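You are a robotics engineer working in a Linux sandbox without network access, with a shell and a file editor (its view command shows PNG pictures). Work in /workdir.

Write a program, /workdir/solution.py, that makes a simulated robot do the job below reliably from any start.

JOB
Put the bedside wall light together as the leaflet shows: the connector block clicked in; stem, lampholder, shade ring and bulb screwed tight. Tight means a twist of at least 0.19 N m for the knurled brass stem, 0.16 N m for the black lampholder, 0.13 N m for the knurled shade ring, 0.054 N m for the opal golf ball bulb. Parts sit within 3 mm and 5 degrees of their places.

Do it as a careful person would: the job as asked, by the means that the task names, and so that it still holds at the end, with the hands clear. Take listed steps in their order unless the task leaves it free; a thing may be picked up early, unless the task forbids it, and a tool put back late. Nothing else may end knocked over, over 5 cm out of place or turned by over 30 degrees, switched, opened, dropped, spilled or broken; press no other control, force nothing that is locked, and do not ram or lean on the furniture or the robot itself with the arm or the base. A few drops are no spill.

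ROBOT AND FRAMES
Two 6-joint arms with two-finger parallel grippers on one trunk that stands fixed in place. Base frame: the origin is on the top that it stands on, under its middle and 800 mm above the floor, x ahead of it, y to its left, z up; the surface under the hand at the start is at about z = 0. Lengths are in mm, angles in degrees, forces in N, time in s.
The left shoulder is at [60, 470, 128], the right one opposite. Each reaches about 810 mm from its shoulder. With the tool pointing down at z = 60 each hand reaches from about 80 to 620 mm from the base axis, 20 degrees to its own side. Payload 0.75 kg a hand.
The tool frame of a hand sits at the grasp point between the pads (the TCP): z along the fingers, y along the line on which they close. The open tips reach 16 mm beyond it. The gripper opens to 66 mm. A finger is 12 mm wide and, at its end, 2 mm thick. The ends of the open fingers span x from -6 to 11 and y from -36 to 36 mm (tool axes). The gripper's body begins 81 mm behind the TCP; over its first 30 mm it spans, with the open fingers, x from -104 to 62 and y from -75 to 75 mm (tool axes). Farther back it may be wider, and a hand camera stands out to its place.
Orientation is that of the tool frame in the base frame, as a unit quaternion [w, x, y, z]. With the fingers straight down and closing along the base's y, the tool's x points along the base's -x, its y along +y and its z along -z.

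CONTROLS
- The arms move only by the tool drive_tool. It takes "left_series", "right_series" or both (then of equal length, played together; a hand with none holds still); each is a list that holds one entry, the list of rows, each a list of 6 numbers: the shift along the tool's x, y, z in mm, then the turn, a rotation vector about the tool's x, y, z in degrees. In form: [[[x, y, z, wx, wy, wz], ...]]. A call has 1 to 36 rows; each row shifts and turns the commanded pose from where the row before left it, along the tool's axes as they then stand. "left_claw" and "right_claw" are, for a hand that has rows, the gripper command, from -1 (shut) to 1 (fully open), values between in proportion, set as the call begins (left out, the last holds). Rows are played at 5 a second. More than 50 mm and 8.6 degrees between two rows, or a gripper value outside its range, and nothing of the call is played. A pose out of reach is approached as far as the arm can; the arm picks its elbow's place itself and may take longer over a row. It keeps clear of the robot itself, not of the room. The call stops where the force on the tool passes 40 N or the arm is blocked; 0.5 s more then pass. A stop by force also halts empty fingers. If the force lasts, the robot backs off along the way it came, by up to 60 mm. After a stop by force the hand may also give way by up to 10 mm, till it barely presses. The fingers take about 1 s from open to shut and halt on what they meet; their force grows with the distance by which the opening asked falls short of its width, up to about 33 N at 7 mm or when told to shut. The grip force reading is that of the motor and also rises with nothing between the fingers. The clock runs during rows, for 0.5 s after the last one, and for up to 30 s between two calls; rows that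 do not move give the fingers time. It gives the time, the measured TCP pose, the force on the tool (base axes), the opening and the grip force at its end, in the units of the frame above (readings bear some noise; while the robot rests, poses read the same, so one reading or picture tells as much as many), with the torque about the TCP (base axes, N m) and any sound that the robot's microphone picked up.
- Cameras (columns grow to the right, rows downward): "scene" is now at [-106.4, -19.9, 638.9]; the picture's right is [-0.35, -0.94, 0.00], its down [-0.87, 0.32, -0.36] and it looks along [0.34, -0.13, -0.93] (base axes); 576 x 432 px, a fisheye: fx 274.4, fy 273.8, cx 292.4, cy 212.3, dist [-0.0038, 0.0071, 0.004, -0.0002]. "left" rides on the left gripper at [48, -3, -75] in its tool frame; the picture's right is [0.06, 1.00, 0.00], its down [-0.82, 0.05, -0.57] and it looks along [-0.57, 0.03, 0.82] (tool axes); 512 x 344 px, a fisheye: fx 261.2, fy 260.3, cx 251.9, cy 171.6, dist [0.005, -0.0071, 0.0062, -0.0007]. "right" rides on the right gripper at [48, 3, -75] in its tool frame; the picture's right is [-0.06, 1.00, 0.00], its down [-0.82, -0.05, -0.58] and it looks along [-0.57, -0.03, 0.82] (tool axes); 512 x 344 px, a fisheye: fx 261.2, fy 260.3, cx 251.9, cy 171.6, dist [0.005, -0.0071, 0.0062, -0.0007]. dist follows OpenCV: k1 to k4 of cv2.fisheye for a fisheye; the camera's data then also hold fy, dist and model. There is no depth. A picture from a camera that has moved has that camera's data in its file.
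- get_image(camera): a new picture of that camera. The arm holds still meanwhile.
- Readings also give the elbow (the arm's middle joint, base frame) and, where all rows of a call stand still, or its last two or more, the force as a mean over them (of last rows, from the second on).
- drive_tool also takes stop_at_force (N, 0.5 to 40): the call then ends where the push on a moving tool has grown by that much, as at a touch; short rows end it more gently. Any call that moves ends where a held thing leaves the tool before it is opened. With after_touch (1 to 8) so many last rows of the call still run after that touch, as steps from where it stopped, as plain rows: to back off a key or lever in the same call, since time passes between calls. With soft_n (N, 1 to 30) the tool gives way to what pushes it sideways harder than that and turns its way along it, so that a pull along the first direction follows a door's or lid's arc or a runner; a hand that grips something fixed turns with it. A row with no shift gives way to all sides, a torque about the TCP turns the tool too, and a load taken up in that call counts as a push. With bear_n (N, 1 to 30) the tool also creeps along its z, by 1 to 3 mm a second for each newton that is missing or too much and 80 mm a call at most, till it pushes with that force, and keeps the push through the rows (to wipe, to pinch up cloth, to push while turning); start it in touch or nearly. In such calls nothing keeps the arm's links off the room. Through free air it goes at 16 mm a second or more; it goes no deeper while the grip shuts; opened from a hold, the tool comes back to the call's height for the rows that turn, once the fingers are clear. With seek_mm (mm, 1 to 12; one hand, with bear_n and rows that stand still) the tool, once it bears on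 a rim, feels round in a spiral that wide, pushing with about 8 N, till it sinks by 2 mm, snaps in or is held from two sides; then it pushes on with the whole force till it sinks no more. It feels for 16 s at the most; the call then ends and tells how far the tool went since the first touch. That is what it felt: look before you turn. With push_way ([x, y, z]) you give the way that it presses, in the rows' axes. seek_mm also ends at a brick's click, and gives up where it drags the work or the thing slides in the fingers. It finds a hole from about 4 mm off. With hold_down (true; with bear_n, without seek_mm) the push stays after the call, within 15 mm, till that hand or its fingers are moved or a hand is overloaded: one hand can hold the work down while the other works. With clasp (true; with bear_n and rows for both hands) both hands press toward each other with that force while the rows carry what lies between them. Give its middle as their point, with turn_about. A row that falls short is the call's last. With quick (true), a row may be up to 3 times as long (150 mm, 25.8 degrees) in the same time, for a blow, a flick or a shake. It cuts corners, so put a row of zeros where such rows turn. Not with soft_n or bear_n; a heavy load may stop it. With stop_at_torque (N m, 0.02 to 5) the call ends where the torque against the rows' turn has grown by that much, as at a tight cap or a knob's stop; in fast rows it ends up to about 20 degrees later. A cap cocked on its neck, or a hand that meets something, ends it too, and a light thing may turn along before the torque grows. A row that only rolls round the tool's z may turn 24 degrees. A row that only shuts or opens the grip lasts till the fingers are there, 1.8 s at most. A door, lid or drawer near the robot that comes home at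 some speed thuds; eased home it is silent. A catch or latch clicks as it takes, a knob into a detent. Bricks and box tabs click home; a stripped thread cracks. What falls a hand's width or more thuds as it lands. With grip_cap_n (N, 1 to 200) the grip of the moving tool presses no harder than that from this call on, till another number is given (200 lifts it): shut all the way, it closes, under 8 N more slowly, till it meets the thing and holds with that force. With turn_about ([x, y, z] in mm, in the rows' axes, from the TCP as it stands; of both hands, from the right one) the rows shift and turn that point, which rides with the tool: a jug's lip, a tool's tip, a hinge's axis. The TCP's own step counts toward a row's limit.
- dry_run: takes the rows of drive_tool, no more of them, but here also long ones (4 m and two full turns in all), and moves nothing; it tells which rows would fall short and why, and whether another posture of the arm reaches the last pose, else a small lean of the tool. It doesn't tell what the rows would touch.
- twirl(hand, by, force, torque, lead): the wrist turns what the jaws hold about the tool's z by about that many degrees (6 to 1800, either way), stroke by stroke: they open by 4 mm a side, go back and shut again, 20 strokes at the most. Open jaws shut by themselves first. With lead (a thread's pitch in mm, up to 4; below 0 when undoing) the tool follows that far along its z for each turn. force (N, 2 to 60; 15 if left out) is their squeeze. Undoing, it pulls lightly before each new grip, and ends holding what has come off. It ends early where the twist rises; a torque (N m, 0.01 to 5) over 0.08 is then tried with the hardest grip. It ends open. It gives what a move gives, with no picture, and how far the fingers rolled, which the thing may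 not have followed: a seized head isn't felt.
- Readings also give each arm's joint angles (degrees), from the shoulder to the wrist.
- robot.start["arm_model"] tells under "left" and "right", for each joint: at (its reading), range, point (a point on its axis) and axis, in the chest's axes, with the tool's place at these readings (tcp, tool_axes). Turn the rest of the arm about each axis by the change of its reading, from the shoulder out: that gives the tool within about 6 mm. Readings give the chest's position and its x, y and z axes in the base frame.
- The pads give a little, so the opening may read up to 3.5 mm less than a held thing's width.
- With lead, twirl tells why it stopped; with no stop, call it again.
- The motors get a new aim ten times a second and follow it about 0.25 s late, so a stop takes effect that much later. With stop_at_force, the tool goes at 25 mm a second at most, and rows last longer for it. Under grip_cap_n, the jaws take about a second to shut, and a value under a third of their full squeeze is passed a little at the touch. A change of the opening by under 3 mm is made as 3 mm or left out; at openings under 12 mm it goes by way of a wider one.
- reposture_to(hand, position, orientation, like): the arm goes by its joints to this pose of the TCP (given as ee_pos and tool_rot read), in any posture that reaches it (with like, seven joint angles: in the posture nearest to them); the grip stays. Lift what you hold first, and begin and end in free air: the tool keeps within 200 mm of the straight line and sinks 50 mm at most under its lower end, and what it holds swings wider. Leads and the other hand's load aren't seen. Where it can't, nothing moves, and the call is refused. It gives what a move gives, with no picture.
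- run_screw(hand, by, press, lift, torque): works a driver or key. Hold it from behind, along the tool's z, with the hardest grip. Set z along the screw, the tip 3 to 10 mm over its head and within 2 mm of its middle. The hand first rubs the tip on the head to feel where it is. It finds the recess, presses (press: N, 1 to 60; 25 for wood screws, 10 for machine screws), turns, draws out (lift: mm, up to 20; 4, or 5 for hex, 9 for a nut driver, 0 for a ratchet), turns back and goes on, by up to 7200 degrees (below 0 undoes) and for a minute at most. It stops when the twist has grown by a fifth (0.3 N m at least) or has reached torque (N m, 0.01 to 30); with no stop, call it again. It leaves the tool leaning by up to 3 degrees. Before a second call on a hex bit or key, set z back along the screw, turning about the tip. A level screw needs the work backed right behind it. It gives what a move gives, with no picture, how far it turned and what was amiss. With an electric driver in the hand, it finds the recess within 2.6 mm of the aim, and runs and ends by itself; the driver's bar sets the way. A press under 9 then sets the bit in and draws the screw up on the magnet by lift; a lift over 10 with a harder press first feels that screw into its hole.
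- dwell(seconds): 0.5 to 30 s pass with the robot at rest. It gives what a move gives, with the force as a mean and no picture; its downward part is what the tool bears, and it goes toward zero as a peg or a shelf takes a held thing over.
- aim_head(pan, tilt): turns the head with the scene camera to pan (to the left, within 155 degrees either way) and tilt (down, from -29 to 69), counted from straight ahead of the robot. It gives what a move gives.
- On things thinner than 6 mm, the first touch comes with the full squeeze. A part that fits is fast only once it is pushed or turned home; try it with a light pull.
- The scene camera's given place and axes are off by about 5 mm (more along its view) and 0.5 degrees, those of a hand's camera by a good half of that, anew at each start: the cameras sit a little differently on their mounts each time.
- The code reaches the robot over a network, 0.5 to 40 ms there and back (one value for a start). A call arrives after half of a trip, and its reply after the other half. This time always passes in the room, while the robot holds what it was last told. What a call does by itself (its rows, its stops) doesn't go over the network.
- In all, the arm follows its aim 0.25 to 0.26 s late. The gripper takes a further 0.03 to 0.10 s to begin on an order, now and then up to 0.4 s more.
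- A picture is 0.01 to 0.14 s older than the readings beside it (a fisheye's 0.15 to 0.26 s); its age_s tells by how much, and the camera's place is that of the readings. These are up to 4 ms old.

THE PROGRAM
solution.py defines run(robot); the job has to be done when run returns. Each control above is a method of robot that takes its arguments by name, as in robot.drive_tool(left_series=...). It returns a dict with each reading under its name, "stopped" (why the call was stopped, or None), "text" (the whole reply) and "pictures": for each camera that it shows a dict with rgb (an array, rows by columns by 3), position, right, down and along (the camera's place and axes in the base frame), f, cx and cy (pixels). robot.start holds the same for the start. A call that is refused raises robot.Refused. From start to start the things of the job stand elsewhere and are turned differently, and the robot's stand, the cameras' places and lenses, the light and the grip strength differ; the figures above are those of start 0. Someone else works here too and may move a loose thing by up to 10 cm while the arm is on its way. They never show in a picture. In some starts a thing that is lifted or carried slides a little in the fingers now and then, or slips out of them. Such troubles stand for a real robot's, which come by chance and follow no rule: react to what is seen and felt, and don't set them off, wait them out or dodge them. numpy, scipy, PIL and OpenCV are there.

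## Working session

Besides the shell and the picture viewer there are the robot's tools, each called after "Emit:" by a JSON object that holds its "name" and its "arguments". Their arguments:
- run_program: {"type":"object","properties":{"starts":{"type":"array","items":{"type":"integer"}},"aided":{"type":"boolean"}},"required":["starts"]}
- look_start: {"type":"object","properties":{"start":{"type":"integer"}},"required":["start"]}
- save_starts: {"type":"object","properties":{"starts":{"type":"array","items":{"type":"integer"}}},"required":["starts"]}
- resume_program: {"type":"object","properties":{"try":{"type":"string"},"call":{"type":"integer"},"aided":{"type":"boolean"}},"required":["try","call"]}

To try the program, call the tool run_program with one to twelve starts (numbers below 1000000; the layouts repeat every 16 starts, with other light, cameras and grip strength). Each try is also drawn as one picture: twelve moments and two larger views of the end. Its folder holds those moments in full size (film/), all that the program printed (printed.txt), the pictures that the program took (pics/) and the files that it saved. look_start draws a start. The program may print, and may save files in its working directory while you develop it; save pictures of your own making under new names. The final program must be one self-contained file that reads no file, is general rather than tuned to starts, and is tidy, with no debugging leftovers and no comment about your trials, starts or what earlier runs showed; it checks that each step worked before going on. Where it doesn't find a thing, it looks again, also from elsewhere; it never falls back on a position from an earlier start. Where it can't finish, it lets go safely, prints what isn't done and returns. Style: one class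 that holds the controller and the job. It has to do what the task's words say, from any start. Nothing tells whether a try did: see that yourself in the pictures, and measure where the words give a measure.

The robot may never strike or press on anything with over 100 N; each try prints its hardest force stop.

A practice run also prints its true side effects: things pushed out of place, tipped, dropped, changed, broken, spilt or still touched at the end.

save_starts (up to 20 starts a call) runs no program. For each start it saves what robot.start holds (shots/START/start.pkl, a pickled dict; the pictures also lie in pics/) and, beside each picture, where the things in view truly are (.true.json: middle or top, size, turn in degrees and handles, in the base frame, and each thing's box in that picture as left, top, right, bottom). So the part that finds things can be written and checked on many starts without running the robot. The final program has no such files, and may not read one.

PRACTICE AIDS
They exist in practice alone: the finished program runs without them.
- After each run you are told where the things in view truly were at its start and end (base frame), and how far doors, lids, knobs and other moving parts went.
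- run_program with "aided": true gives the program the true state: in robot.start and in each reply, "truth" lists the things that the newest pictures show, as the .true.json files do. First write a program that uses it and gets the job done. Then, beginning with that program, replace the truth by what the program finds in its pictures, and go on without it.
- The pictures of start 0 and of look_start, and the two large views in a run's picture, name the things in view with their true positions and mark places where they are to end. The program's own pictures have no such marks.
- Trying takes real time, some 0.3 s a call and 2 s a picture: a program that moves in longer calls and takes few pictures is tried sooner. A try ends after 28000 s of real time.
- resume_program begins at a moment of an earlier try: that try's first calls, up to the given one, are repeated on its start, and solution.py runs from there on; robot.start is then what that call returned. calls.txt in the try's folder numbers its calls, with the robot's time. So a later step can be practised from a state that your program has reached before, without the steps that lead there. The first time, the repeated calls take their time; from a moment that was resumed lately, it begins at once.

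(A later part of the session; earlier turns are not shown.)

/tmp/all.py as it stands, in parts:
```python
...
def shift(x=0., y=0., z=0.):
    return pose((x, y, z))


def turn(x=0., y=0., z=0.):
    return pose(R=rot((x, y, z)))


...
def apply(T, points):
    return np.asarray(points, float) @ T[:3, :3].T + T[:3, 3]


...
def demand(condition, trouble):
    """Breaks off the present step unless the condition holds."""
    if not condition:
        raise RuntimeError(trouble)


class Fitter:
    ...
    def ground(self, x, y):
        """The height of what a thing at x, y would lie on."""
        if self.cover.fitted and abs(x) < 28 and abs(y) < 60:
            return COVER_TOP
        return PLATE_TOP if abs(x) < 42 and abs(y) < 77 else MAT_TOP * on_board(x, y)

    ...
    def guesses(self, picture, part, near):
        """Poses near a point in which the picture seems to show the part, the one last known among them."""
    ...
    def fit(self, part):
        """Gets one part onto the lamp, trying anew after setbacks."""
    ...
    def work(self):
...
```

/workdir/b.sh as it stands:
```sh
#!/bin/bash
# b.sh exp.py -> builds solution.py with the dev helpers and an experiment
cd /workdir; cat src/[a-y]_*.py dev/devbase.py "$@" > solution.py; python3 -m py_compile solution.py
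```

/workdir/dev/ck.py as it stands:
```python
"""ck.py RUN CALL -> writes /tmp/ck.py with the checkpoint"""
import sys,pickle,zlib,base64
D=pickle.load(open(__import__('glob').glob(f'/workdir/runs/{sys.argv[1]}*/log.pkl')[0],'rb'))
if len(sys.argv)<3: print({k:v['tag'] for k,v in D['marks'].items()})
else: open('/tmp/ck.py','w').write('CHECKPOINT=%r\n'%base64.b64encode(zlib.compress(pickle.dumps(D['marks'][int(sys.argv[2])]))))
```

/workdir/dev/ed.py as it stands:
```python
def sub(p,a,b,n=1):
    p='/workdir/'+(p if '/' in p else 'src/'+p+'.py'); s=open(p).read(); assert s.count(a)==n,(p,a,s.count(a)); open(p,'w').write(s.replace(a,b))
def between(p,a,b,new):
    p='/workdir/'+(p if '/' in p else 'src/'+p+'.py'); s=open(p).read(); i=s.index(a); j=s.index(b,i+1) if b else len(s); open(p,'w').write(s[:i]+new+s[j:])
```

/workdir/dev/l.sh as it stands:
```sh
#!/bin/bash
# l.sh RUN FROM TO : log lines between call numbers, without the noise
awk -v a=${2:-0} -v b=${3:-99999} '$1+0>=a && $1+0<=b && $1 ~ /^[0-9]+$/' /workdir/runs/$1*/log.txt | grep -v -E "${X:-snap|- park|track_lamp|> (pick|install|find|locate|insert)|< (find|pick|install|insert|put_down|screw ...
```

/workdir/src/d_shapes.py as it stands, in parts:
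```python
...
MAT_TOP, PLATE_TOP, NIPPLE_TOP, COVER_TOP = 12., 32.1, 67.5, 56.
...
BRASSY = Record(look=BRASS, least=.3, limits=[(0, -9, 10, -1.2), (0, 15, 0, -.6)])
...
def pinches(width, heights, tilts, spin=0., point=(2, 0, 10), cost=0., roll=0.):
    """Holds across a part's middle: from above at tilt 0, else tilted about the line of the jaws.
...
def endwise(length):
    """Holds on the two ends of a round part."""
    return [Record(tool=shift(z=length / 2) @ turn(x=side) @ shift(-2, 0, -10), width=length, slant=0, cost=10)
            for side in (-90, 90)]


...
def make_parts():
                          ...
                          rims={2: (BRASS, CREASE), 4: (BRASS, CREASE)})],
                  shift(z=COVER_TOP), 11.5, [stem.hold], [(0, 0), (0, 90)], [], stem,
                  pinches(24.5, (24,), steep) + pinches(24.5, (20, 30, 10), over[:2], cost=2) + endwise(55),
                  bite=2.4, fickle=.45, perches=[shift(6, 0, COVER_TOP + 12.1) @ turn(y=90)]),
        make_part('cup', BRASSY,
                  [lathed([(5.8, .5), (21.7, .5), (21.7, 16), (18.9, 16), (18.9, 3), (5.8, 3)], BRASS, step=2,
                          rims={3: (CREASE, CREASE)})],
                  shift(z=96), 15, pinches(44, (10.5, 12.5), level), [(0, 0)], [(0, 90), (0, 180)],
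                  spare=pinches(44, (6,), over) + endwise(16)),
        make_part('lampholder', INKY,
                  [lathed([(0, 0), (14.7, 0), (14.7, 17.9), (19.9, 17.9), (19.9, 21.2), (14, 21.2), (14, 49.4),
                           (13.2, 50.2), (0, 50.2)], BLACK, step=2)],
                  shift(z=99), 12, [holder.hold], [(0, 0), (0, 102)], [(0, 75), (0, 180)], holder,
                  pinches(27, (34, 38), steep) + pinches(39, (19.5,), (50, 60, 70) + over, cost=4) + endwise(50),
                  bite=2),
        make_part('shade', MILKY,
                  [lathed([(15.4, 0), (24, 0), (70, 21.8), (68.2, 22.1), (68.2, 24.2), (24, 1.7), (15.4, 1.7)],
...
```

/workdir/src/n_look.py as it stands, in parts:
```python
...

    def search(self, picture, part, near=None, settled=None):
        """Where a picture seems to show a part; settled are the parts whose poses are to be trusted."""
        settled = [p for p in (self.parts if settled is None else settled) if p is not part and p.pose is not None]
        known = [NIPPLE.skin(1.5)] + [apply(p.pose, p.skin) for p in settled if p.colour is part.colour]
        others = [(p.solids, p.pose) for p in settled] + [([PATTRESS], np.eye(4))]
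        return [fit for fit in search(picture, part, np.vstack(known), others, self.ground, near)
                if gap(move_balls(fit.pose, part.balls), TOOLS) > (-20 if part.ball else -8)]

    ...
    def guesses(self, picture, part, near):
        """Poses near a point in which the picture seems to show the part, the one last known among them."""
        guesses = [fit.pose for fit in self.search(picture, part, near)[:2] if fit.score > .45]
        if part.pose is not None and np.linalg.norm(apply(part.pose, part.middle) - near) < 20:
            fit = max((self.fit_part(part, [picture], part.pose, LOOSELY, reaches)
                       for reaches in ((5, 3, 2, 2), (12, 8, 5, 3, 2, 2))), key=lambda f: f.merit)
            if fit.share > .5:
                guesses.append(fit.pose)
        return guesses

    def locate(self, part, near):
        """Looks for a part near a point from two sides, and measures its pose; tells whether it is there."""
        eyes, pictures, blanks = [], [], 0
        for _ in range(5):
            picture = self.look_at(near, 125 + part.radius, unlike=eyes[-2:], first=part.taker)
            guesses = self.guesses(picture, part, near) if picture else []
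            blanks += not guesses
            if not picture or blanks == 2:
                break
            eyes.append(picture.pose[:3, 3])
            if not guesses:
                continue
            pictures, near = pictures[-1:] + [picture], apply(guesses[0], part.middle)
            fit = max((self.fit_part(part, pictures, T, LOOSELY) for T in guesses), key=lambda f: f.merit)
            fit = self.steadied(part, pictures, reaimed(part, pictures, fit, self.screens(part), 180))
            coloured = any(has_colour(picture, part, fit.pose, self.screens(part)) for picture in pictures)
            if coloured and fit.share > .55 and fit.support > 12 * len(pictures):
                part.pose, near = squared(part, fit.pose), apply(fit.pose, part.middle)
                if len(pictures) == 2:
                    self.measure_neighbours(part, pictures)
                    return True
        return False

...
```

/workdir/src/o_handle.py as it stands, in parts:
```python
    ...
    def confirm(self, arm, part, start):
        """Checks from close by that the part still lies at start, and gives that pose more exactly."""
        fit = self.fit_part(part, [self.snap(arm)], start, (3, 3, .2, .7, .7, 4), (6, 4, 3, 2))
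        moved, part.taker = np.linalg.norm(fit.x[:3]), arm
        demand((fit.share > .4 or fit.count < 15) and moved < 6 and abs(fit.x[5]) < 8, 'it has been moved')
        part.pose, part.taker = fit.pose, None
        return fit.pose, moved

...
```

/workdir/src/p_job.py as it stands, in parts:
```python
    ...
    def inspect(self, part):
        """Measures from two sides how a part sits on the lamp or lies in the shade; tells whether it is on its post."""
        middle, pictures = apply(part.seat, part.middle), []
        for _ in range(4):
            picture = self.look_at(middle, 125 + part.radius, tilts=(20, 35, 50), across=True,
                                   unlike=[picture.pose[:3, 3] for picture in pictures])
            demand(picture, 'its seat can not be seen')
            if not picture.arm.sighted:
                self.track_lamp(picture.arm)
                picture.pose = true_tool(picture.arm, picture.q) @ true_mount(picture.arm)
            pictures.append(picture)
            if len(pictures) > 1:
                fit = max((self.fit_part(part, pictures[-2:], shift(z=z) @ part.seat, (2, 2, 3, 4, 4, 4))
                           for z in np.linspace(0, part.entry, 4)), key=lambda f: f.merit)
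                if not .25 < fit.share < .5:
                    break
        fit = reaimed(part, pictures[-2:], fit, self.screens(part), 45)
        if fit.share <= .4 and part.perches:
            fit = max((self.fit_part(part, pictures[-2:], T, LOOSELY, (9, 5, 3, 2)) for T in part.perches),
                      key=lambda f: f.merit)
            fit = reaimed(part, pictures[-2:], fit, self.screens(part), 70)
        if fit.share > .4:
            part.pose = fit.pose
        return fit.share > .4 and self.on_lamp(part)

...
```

```bash
cd /workdir && python3 - <<'EOF'
exec(open('dev/ed.py').read())
sub('n_look','''    def search(self, picture, part, near=None, settled=None):
''','''    def contrast(self, part, T):
        """How much of its usual outline a part shows at T: brass shows less on brass."""
        return .72 if part.colour is BRASSY and self.ground(*apply(T, part.middle)[:2]) == COVER_TOP else 1.

    def search(self, picture, part, near=None, settled=None):
''')
sub('n_look','''            if fit.share > .5:
                guesses.append(fit.pose)''','''            if fit.share > .5 * self.contrast(part, fit.pose):
                guesses.append(fit.pose)''')
sub('n_look','''if coloured and fit.share > .55 and fit.support''','''if coloured and fit.share > .55 * self.contrast(part, fit.pose) and fit.support''')
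sub('o_handle','''        demand((fit.share > .4 or fit.count < 15) and moved < 6 and abs(fit.x[5]) < 8, 'it has been moved')
''','''        shows = fit.share > .4 * self.contrast(part, start) or fit.count < 15
        demand(shows and moved < 6 and abs(fit.x[5]) < 8, 'it has been moved')
''')
sub('d_shapes','''                  spare=pinches(44, (6,), over) + endwise(16)),''','''                  spare=pinches(44, (6,), over) + endwise(16),
                  perches=[shift(38, 0, COVER_TOP + 8) @ turn(y=y) @ shift(z=-8) for y in (0, 180)]),''')
sub('p_job','''"""Measures from two sides how a part sits on the lamp or lies in the shade; tells whether it is on its post."""''',
 '''"""Measures from two sides how a part sits or lies on the lamp; tells whether it is on its post."""''')
EOF
awk 'length>120{print FILENAME": "FNR}' src/*.py; n=311; dev/l.sh 037_start98 296 330 | cut -c1-200
```

```text
 297 629 == MARK find lampholder
 301 636 < locate True lampholder: mine [-104.7 124.4 36.9] t0.0 ERR [-1.7 -1.6 -0.1] t0 y26 
 301 636 - choose_move move(lampholder right tilt 0 w 27 final True <[-104.7 124.4 11.8] t0.0 h75> -> <[0.0 0.0 99.0] t0.0 h60>) 
 304 644 - confirm (<[-104.2 123.8 11.7] t0.8 h75>,1.0) [r [-102.2 124.8 102.2] t0 r3 o65.9 F[-4.9 -14.2 -3.0] tw-0.04] lampholder: mine [-104.3 123.5 36.8] t0.8 ERR [-1.3 -2.5 -0.2] t0 y26 
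 308 648 - confirm (<[-104.0 124.1 11.7] t0.6 h75>,0.4) [r [-104.5 122.7 82.5] t1 r3 o65.9 F[4.6 16.1 -0.2] tw0.02] lampholder: mine [-104.2 123.9 36.8] t0.6 ERR [-1.2 -2.1 -0.2] t0 y26 
 311 653 XX pick the fingers met something
 311 653 > recover move(lampholder right tilt 0 w 27 final True <[-104.7 124.4 11.8] t0.0 h75> -> <[0.0 0.0 99.0] t0.0 h60>)
 315 659 < recover 
 315 659 == MARK find lampholder
 320 672 < locate True lampholder: mine [-104.7 124.7 36.8] t0.0 ERR [-1.7 -1.3 -0.2] t0 y26 
 320 672 - choose_move move(lampholder right tilt 0 w 27 final True <[-104.7 124.7 11.7] t0.0 h75> -> <[0.0 0.0 99.0] t0.0 h60>) 
 323 682 - confirm (<[-104.3 123.9 11.6] t0.5 h75>,1.0) [r [-102.4 125.2 104.9] t0 r3 o65.9 F[-3.2 -10.5 -1.1] tw-0.01] lampholder: mine [-104.4 123.7 36.7] t0.5 ERR [-1.4 -2.3 -0.3] t0 y26 
 326 685 - confirm (<[-104.2 124.0 11.7] t0.4 h75>,0.3) [r [-104.4 122.8 80.3] t1 r3 o65.9 F[0.3 0.7 -3.1] tw-0.00] lampholder: mine [-104.3 123.9 36.8] t0.4 ERR [-1.3 -2.1 -0.2] t0 y26 
 330 692 - shut [r [-104.5 124.3 57.5] t0 r3 o26.1 F[-3.5 -11.5 0.1] tw0.03] 
```

```bash
cd /workdir && python3 dev/ck.py 037_start99 171 && cat > /tmp/x.py <<'EOF'
def main(d):
    d.upto = 4; d.work()
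EOF
./b.sh /tmp/ck.py /tmp/x.py
```

```text
(no output)
```

Emit:
{"name": "resume_program", "arguments": {"try": "037_start99", "call": 171, "aided": true}}

```text
start 99: the program ran to its end; ended at 690 s after 182 calls; force stops 0; side effects: none; picture: runs/038_start99/film.png
truly, at the start (base frame, mm): brass wall light cover middle [257.0, 160.0, 25.0], turned 98.0 degrees; brass lampholder cup middle [335.0, 150.0, 20.0], turned -90.0 degrees; enamel dish shade middle [305.0, -205.0, 25.0], turned -90.0 degrees; lever connector block middle [172.0, 269.0, 19.0], turned -147.0 degrees; knurled brass stem middle [189.0, 205.0, 25.0], turned 11.0 degrees; black lampholder middle [357.0, 209.0, 31.0], turned -57.0 degrees; knurled shade ring middle [180.0, -170.0, 19.0], turned -90.0 degrees; opal golf ball bulb middle [395.0, -330.0, 35.0], turned 123.0 degrees; arbor press ram middle [475.0, -330.0, 190.0], slid to -0.0 (shut 0.0, open 40.0); oak wall light pattress middle [260.0, -10.0, 40.0], turned -90.0 degrees; wall kit board middle [260.0, -10.0, 14.0], turned -90.0 degrees; bedside wall light leaflet middle [536.0, -14.0, 133.0], turned -92.0 degrees; fluted dowel middle [475.0, -330.0, 82.0], slid to 0.0 (shut 0.0, open 25.0); dowel joint block middle [475.0, -330.0, 50.0], turned -90.0 degrees; drill driver chuck middle [337.0, 410.0, 208.0], turned to -0.0 degrees (shut 0.0, open 360.0); laser level switch middle [540.0, 300.0, 88.0], turned to -8.0 degrees (shut -8.0, open 8.0)
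truly, at the end (base frame, mm): brass wall light cover middle [261.0, -11.0, 43.0], turned 89.0 degrees; brass lampholder cup middle [259.0, -9.0, 104.0], turned -60.0 degrees; enamel dish shade middle [305.0, -205.0, 25.0], turned -90.0 degrees; knurled brass stem middle [260.0, -10.0, 83.0], turned -49.0 degrees; black lampholder middle [361.0, 211.0, 31.0], turned -14.0 degrees; knurled shade ring middle [180.0, -170.0, 19.0], turned -90.0 degrees; opal golf ball bulb middle [395.0, -330.0, 35.0], turned 124.0 degrees; drill driver chuck middle [337.0, 410.0, 208.0], turned to -0.0 degrees (shut 0.0, open 360.0); glue gun switch middle [250.0, -620.0, 149.0], turned to -8.0 degrees (shut -8.0, open 8.0); oak wall light pattress middle [260.0, -10.0, 40.0], turned -91.0 degrees; wall kit board middle [260.0, -10.0, 14.0], turned -90.0 degrees; glue gun middle [236.0, -596.0, 73.0], turned -150.0 degrees
truly, parts that move: arbor press ram slides from 0 (shut) to 40 (open) mm: -0 at the start, -0 to -0 on the way, -0 at the end; fluted dowel slides from 0 (shut) to 25 (open) mm: 0 at the start, 0 to 0 on the way, 0 at the end; drill driver chuck turns from 0 (shut) to 360 (open) degrees: -0 at the start, -0 to -0 on the way, -0 at the end; laser level switch turns from -8 (shut) to 8 (open) degrees: -8 at the start, -8 to -8 on the way, -8 at the end; drill driver trigger slides from 0 (shut) to 8 (open) mm: -0 at the start, -0 to -0 on the way, -0 at the end; drill driver direction switch slides from 0 (shut) to 8 (open) mm: 0 at the start, 0 to 0 on the way, 0 at the end; drill driver battery release button slides from 0 (shut) to 4 (open) mm: -0 at the start, -0 to -0 on the way, -0 at the end; glue gun trigger slides from 0 (shut) to 12 (open) mm: -0 at the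 start, -0 to -0 on the way, -0 at the end
connector block: fitted
brass cover: fitted
stem: fitted
cup: fitted
Stopped: dev stop.
Not done: lampholder, shade, shade ring, bulb.
```

```bash
cd /workdir && ls runs | tail -15 && cat b.sh && cat dev/l.sh && wc -l src/*.py
```

```text
033_start36
034_start39
035_start39
036_start39
037_start100
037_start101
037_start102
037_start103
037_start104
037_start105
037_start96
037_start97
037_start98
037_start99
038_start99
#!/bin/bash
# b.sh exp.py -> builds solution.py with the dev helpers and an experiment
cd /workdir; cat src/[a-y]_*.py dev/devbase.py "$@" > solution.py; python3 -m py_compile solution.py
#!/bin/bash
# l.sh RUN FROM TO : log lines between call numbers, without the noise
awk -v a=${2:-0} -v b=${3:-99999} '$1+0>=a && $1+0<=b && $1 ~ /^[0-9]+$/' /workdir/runs/$1*/log.txt | grep -v -E "${X:-snap|- park|track_lamp|> (pick|install|find|locate|insert)|< (find|pick|install|insert|put_down|screw|fit)|- (withdraw|survey|release)}" | sed -E 's/ +/ /g; s/\[ /[/g' | cut -c1-${W:-190}
    85 src/a_geom.py
   284 src/b_vision.py
   197 src/c_arm.py
   167 src/d_shapes.py
    96 src/e_room.py
    65 src/f_sight.py
   207 src/g_search.py
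   161 src/m_motion.py
   252 src/n_look.py
   206 src/o_handle.py
   265 src/p_job.py
     4 src/z_run.py
  1989 total
```

```bash
cd /workdir && W=220 dev/l.sh 038_start99 0 2000 | head -150
```

```text
 171 339 > learn_arms
 171 339 < learn_arms 
 171 339 > fit connector block
 171 339 > fit brass cover
 171 339 > fit stem
 171 339 == MARK inspect stem
 171 339 > inspect stem
 175 347 fit stem <[0.0 0.0 56.0] t0.0 h0> -> <[-3.0 1.6 54.9] t2.6 h0> 0.12 of 184
 175 347 fit stem <[0.0 0.0 59.8] t0.0 h0> -> <[-1.3 1.3 60.2] t3.3 h-0> 0.10 of 221
 175 347 fit stem <[0.0 0.0 63.7] t0.0 h0> -> <[-1.0 0.8 66.7] t0.6 h-0> 0.07 of 221
 175 347 fit stem <[0.0 0.0 67.5] t0.0 h0> -> <[-1.7 1.9 68.0] t1.0 h-0> 0.10 of 222
 175 347 < inspect False stem: mine [4.9 -32.6 68.6] t89.5 ERR [-1.1 0.4 -0.4] t90 y12 
 175 347 == MARK find stem
 179 356 < locate True stem: mine [4.9 -33.3 68.3] t89.7 ERR [-1.1 -0.3 -0.7] t90 y12 
 179 356 - choose_move move(stem right tilt 30 w 24 final False <[-0.8 -6.4 68.1] t89.7 h-78> -> <[-105.0 50.0 12.0] t0.0 h105>) cpu 3
 182 372 - confirm (<[-0.9 -8.1 68.1] t89.5 h-78>,1.7) [r [15.7 -77.4 95.7] t60 r49 o66.0 F[1.6 1.0 3.7] tw0.09] stem: mine [4.9 -34.9 68.3] t89.5 ERR [-1.1 -1.9 -0.7] t90 y12 
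 188 378 - confirm (<[-0.7 -7.4 68.0] t89.5 h-79>,0.6) [r [9.7 -60.4 83.5] t60 r48 o66.0 F[5.6 4.3 -2.6] tw-0.07] stem: mine [4.6 -34.4 68.3] t89.5 ERR [-1.4 -1.4 -0.7] t90 y12 
 194 389 - shut [r [4.8 -39.5 71.3] t60 r45 o23.8 F[0.9 -1.0 2.0] tw0.04] 
 196 391 - measure_held fit(0.34 of 68 x[0.7 0.2 0.0 -0.1 -0.6 0.1]) stem: mine [3.0 -33.4 94.8] t88.6 ERR [-1.0 0.6 0.8] t90 y11 grip <[14.1 0.3 29.9] t150.6 h-179> 
 196 391 > put_down right <[-105.0 50.0 12.0] t0.0 h105>
 199 402 - measure_held fit(0.57 of 70 x[0.4 0.3 0.0 -0.2 1.2 0.2]) stem: mine [-105.7 49.4 71.7] t1.4 ERR [-0.7 1.4 0.7] t2 y143 grip <[15.0 0.8 29.6] t149.4 h-179> 
 199 402 - carry [r [-104.7 47.6 77.4] t29 r-48 foot [-105.6 48.8 44.2] t1.4 o23.8 F[-1.5 -9.1 0.1] tw-0.08] 
 202 406 - hover [r [-103.3 47.0 49.7] t31 r-53 foot [-104.4 48.8 16.6] t0.2 o23.8 F[-1.4 -1.9 -4.5] tw-0.00] 
 203 408 - lower <[-106.3 50.6 13.1] t0.2 h105> [r [-105.4 48.6 46.3] t31 r-54 foot [-106.3 50.6 13.1] t0.2 o23.8 F[1.1 -2.6 7.7] tw0.03] 
 207 415 == MARK find stem
 211 423 < locate True stem: mine [-105.4 50.7 39.4] t0.0 ERR [-1.4 0.7 -0.6] t0 y142 
 211 423 - choose_move move(stem left tilt 0 w 24 final True <[-105.4 50.7 11.9] t0.0 h-75> -> <[0.0 0.0 56.0] t0.0 h-60>) 
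 214 432 - confirm (<[-104.7 50.9 12.0] t0.2 h-75>,0.8) [l [-104.3 52.4 90.4] t0 r-1 o66.0 F[-2.1 7.9 -0.4] tw-0.01] stem: mine [-104.6 51.0 39.5] t0.2 ERR [-0.6 1.0 -0.5] t0 y142 
 217 434 - confirm (<[-105.2 50.8 12.0] t0.2 h-75>,0.5) [l [-103.7 50.8 69.0] t0 r-1 o66.0 F[2.5 -7.7 -1.3] tw-0.02] stem: mine [-105.2 50.9 39.5] t0.2 ERR [-1.2 0.9 -0.5] t0 y142 
 221 442 - shut [l [-105.2 50.7 45.2] t0 r-1 o23.8 F[1.6 -8.2 0.0] tw-0.00] 
 223 444 - measure_held fit(0.62 of 45 x[-0.1 0.1 -0.0 -0.3 -0.3 0.0]) stem: mine [-105.7 52.2 65.6] t0.2 ERR [-0.7 1.2 -0.4] t1 y142 grip <[0.1 0.4 33.1] t179.4 h180> 
 226 455 - measure_held fit(0.52 of 43 x[0.3 -0.2 -0.0 -0.1 -0.7 0.0]) stem: mine [-0.2 0.4 112.0] t0.3 ERR [-1.2 0.4 1.0] t1 y-44 grip <[0.1 0.3 33.1] t179.0 h180> 
 226 455 - carry [l [-0.3 0.8 117.5] t1 r-165 foot [-0.2 0.5 84.5] t0.3 o23.8 F[0.3 -1.3 2.2] tw-0.01] 
 227 457 - hover [l [-0.5 0.9 102.9] t1 r-165 foot [-0.3 0.5 69.8] t0.0 o23.8 F[1.8 -2.1 3.0] tw-0.01] 
 228 458 - lower <[-0.6 0.3 66.6] t0.1 h99> [l [-0.8 0.8 99.7] t1 r-165 foot [-0.6 0.3 66.6] t0.1 o23.8 F[-0.4 1.0 8.1] tw-0.01] 
 230 460 - measure_held fit(0.53 of 44 x[-0.2 0.0 -0.0 0.1 -0.3 0.0]) stem: mine [0.3 0.4 100.1] t0.4 ERR [-0.7 0.4 0.1] t1 y-44 grip <[-0.2 0.3 33.0] t178.8 h180> 
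 235 466 - hover [l [-0.4 0.0 104.1] t1 r-165 foot [-0.4 -0.4 71.1] t0.2 o23.8 F[2.7 -9.1 0.9] tw-0.01] 
 236 467 - lower <[-0.2 -1.0 66.9] t0.3 h99> [l [-0.4 -0.5 100.0] t2 r-165 foot [-0.2 -1.0 66.9] t0.3 o23.8 F[-0.9 1.0 9.9] tw0.02] 
 238 469 - measure_held fit(0.40 of 43 x[-0.2 0.1 0.0 0.1 -0.2 0.0]) stem: mine [-0.3 -0.7 99.1] t0.2 ERR [-1.3 0.3 0.1] t2 y-44 grip <[-0.5 0.3 33.0] t178.7 h180> 
 239 470 - hover [l [0.8 0.1 102.2] t1 r-165 foot [0.8 -0.2 69.2] t0.1 o23.8 F[1.7 -4.2 2.8] tw0.03] 
 240 472 - lower <[0.2 -0.4 67.5] t0.2 h99> [l [0.3 -0.1 100.5] t1 r-164 foot [0.2 -0.4 67.5] t0.2 o23.8 F[-0.7 -4.2 11.5] tw-0.04] 
 242 474 - measure_held fit(0.42 of 43 x[0.1 0.1 0.0 0.0 -0.1 0.0]) stem: mine [-0.6 0.3 100.7] t0.2 ERR [-1.6 0.3 0.7] t2 y-44 grip <[-0.5 0.4 33.0] t178.6 h180> 
 246 478 - hover [l [-1.0 0.4 103.3] t2 r-164 foot [-1.1 -0.0 70.3] t0.2 o23.8 F[2.4 -2.9 2.2] tw-0.01] 
 247 480 - lower <[-0.7 -0.6 66.8] t0.2 h99> [l [-0.7 -0.2 99.9] t2 r-165 foot [-0.7 -0.6 66.8] t0.2 o23.8 F[1.9 -2.6 9.9] tw0.03] 
 249 481 - measure_held fit(0.38 of 43 x[0.3 -0.0 0.0 -0.1 -0.8 -0.0]) stem: mine [0.2 -1.0 100.3] t1.1 ERR [-0.8 1.0 0.3] t3 y-44 grip <[-0.6 0.3 33.0] t177.8 h180> 
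 251 484 - hover [l [0.3 -0.7 102.1] t2 r-164 foot [0.3 -1.4 69.0] t0.0 o23.8 F[2.8 -8.7 -2.5] tw-0.03] 
 252 486 - lower <[-1.0 -0.2 62.9] t0.2 h99> [l [-1.0 0.4 95.9] t2 r-165 foot [-1.0 -0.2 62.9] t0.2 o23.8 F[0.4 0.4 4.7] tw0.03] 
 253 488 - shut [l [-1.0 0.4 95.9] t2 r-165 foot [-1.0 -0.2 62.9] t0.2 o24.1 F[-0.3 0.0 4.8] tw0.05] 
 253 488 > screw left stem
 255 495 - stroke False [l [-1.0 0.7 94.6] t2 r164 o24.1 F[0.8 -3.4 5.6] tw0.06] 
 259 502 fit stem <[0.0 0.0 61.5] t0.0 h0> -> <[0.8 -0.2 61.9] t1.9 h-0> 0.64 of 96
 264 510 - shut [l [-0.6 -0.2 94.7] t1 r-165 o24.1 F[2.9 -10.1 0.0] tw0.03] 
 264 510 - regrip [l [-0.6 -0.2 94.7] t1 r-165 o24.1 F[2.9 -10.1 0.0] tw0.03] stem: mine [0.0 0.0 89.2] t0.0 ERR [0.0 0.0 1.2] t0 y-16 
 266 515 - stroke False [l [-0.4 1.6 94.3] t1 r164 o24.1 F[-2.7 5.7 0.9] tw0.07] 
 270 522 fit stem <[0.0 0.0 60.3] t0.0 h0> -> <[0.4 0.3 60.2] t1.4 h-0> 0.56 of 97
 275 529 - shut [l [-0.3 -0.2 95.4] t0 r-165 o24.1 F[-0.4 2.5 -0.3] tw0.02] 
 275 529 - regrip [l [-0.3 -0.2 95.4] t0 r-165 o24.1 F[-0.4 2.5 -0.3] tw0.02] stem: mine [0.0 0.0 87.8] t0.0 ERR [0.0 0.0 0.8] t0 y15 
 277 538 - stroke False [l [-0.5 -0.6 93.9] t0 r164 o24.1 F[1.1 -5.3 3.9] tw0.02] 
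 281 544 fit stem <[0.0 0.0 58.9] t0.0 h0> -> <[0.8 0.4 59.1] t2.0 h-0> 0.56 of 101
 285 551 - shut [l [0.1 0.6 95.6] t0 r-165 o24.1 F[-2.3 4.9 -6.9] tw0.01] 
 285 551 - regrip [l [0.1 0.6 95.6] t0 r-165 o24.1 F[-2.3 4.9 -6.9] tw0.01] stem: mine [0.0 0.0 86.5] t0.0 ERR [0.0 1.0 -1.5] t0 y46 
 287 564 - stroke False [l [0.5 1.4 93.4] t0 r80 o24.1 F[1.2 -5.3 -1.7] tw0.08] 
 291 570 fit stem <[0.0 0.0 58.0] t0.0 h0> -> <[0.3 0.0 58.0] t1.4 h-0> 0.59 of 98
 295 576 - shut [l [-0.9 0.5 90.7] t0 r-165 o24.1 F[4.1 -10.4 0.6] tw-0.05] 
 295 576 - regrip [l [-0.9 0.5 90.7] t0 r-165 o24.1 F[4.1 -10.4 0.6] tw-0.05] stem: mine [0.0 0.0 85.5] t0.0 ERR [0.0 0.0 1.5] t0 y161 
 297 577 !! stopped in row 32 (left hand): the torque grew by the amount asked; the commanded pose is now the measured one | None
 297 586 - stroke True [l [-1.5 1.0 89.9] t0 r41 o24.1 F[1.3 -4.1 1.0] tw-0.13] 
 301 592 fit stem <[0.0 0.0 57.1] t0.0 h0> -> <[0.3 -0.5 57.1] t1.2 h0> 0.48 of 102
 306 600 - shut [l [0.1 -0.3 92.9] t1 r-165 o24.1 F[-4.6 7.7 -0.3] tw0.02] 
 306 600 - regrip [l [0.1 -0.3 92.9] t1 r-165 o24.1 F[-4.6 7.7 -0.3] tw0.02] stem: mine [0.0 0.0 84.6] t0.0 ERR [0.0 0.0 1.6] t0 y-47 
 307 602 - shut [l [0.2 -0.2 92.9] t0 r-165 o23.8 F[-4.6 7.5 0.3] tw0.02] 
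 308 602 !! stopped in row 9 (left hand): the torque grew by the amount asked; the commanded pose is now the measured one | None
 308 605 roll to -136.7 at -159.7 tw 0.03
 308 605 - tighten True [l [-0.8 -0.4 93.1] t0 r-160 o23.8 F[1.5 -4.0 3.0] tw0.03] 
 312 612 == MARK inspect stem
 312 612 > inspect stem
 316 619 fit stem <[0.0 0.0 56.0] t0.0 h0> -> <[-1.4 0.5 55.8] t1.7 h0> 0.58 of 219
 316 619 fit stem <[0.0 0.0 59.8] t0.0 h0> -> <[-1.4 0.6 55.9] t1.5 h0> 0.58 of 219
 316 619 fit stem <[0.0 0.0 63.7] t0.0 h0> -> <[-1.5 1.1 62.1] t2.0 h0> 0.28 of 222
 316 619 fit stem <[0.0 0.0 67.5] t0.0 h0> -> <[-2.9 1.3 67.1] t5.7 h0> 0.24 of 224
 316 619 < inspect True stem: mine [-0.7 0.4 83.4] t1.5 ERR [-0.7 0.4 0.4] t0 y-49 
 316 619 > fit cup
 316 619 == MARK find cup
 322 635 < locate True cup: mine [71.8 161.4 19.9] t0.0 ERR [-0.4 0.1 -0.1] t0 y-90 
 322 635 - choose_move move(cup left tilt 0 w 44 final True <[71.8 161.4 11.9] t0.0 h-90> -> <[0.0 0.0 96.0] t0.0 h-60>) 
 324 642 - confirm (<[72.8 160.9 12.1] t0.3 h-90>,1.0) [l [73.3 158.0 77.1] t0 r43 o65.7 F[-4.6 6.8 -1.1] tw0.00] cup: mine [72.8 160.9 20.1] t0.3 ERR [0.6 -0.3 0.1] t0 y-90 
 328 646 - confirm (<[73.0 161.0 12.3] t0.5 h-90>,0.3) [l [72.3 159.8 47.3] t0 r43 o65.7 F[-1.0 -0.5 -3.7] tw0.02] cup: mine [72.9 161.1 20.3] t0.5 ERR [0.7 -0.2 0.3] t0 y-90 
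 332 653 - shut [l [72.8 159.4 32.4] t1 r43 o43.2 F[2.9 -2.9 11.2] tw-0.01] 
 334 655 - measure_held fit(0.72 of 114 x[-0.1 0.7 -0.1 -0.1 0.2 0.0]) cup: mine [73.2 161.5 48.3] t0.1 ERR [1.0 -0.8 0.3] t0 y-90 grip <[1.7 0.6 19.9] t179.7 h180> 
 336 659 - measure_held fit(0.65 of 115 x[0.0 -0.3 -0.0 -0.1 0.2 0.0]) cup: mine [0.4 1.3 133.1] t0.2 ERR [-0.6 0.3 0.1] t0 y-60 grip <[1.8 0.4 19.9] t179.6 h180> 
 336 659 - carry [l [0.8 -0.3 144.9] t1 r-5 foot [0.4 1.3 125.1] t0.2 o43.2 F[-5.1 12.6 -3.3] tw0.02] 
 340 663 - hover [l [1.0 -1.8 132.9] t1 r-5 foot [0.6 -0.2 113.1] t0.1 o43.2 F[5.2 -13.0 2.4] tw-0.03] 
 341 665 - lower <[-1.0 0.0 107.7] t0.1 h-60> [l [-0.5 -1.6 127.6] t0 r-5 foot [-1.0 0.0 107.7] t0.1 o43.2 F[2.4 -2.7 2.3] tw-0.00] 
 342 667 - lower <[-1.4 0.9 95.9] t0.1 h-60> [l [-0.9 -0.7 115.8] t0 r-5 foot [-1.4 0.9 95.9] t0.1 o43.2 F[2.9 -7.6 13.0] tw0.03] 
 346 674 == MARK inspect cup
 346 674 > inspect cup
 352 684 fit cup <[0.0 0.0 96.0] t0.0 h0> -> <[-1.9 1.1 96.3] t0.3 h-0> 0.68 of 303
 352 684 fit cup <[0.0 0.0 101.0] t0.0 h0> -> <[0.1 -0.0 98.4] t4.8 h0> 0.25 of 296
 352 684 fit cup <[0.0 0.0 106.0] t0.0 h0> -> <[0.2 -1.0 105.0] t2.4 h-0> 0.21 of 298
 352 684 fit cup <[0.0 0.0 111.0] t0.0 h0> -> <[0.5 -0.5 110.1] t5.1 h0> 0.19 of 300
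 352 684 < inspect True cup: mine [-1.8 1.1 104.3] t0.3 ERR [-0.8 0.1 0.3] t0 y-60 
 352 684 > fit lampholder
 352 684 == MARK stop
 352 684 XX fit dev stop
 353 690 cpu 19.997865754000003
```

```bash
cd /workdir && ./b.sh && tail -30 solution.py && wc -l solution.py
```

```text
        return r
    def send(s, arm, *a, **k):
        r = Fitter.send(s, arm, *a, **k)
        if sys._getframe(1).f_code.co_name == 'press': s.say('  push', s.state(arm))
        return r
    def overview(s):
        p = Fitter.overview(s); s.keep(p, None); return p
    def save(s): pickle.dump(dict(pics=s.pics, calls=s.spy.calls, marks=s.marks, base=s.spy.base), open('log.pkl', 'wb'))
    def find_bench(s):
        if not s.resumed: Fitter.find_bench(s)
    def learn_arms(s):
        if not s.resumed: Fitter.learn_arms(s)
    def survey(s):
        if s.resumed and not s.spy.calls and not s.marks: return
        Fitter.survey(s)
    def fit(s, part):
        if part.fitted: return
        if s.parts.index(part) >= s.upto: s.mark('stop'); raise RuntimeError('dev stop')
        Fitter.fit(s, part); s.save()
    upto = 99
_fit_held = fit_held
def fit_held(*a):
    fit_held.last = _fit_held(*a); return fit_held.last
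fit_held.last = None
def run(robot):
    d = Dev(robot)
    try: main(d)
    except Exception: d.say(traceback.format_exc()); print(traceback.format_exc()[-600:])
    d.say('cpu', time.process_time() - d.t0); d.save()
def main(d): d.work()
2131 solution.py
```

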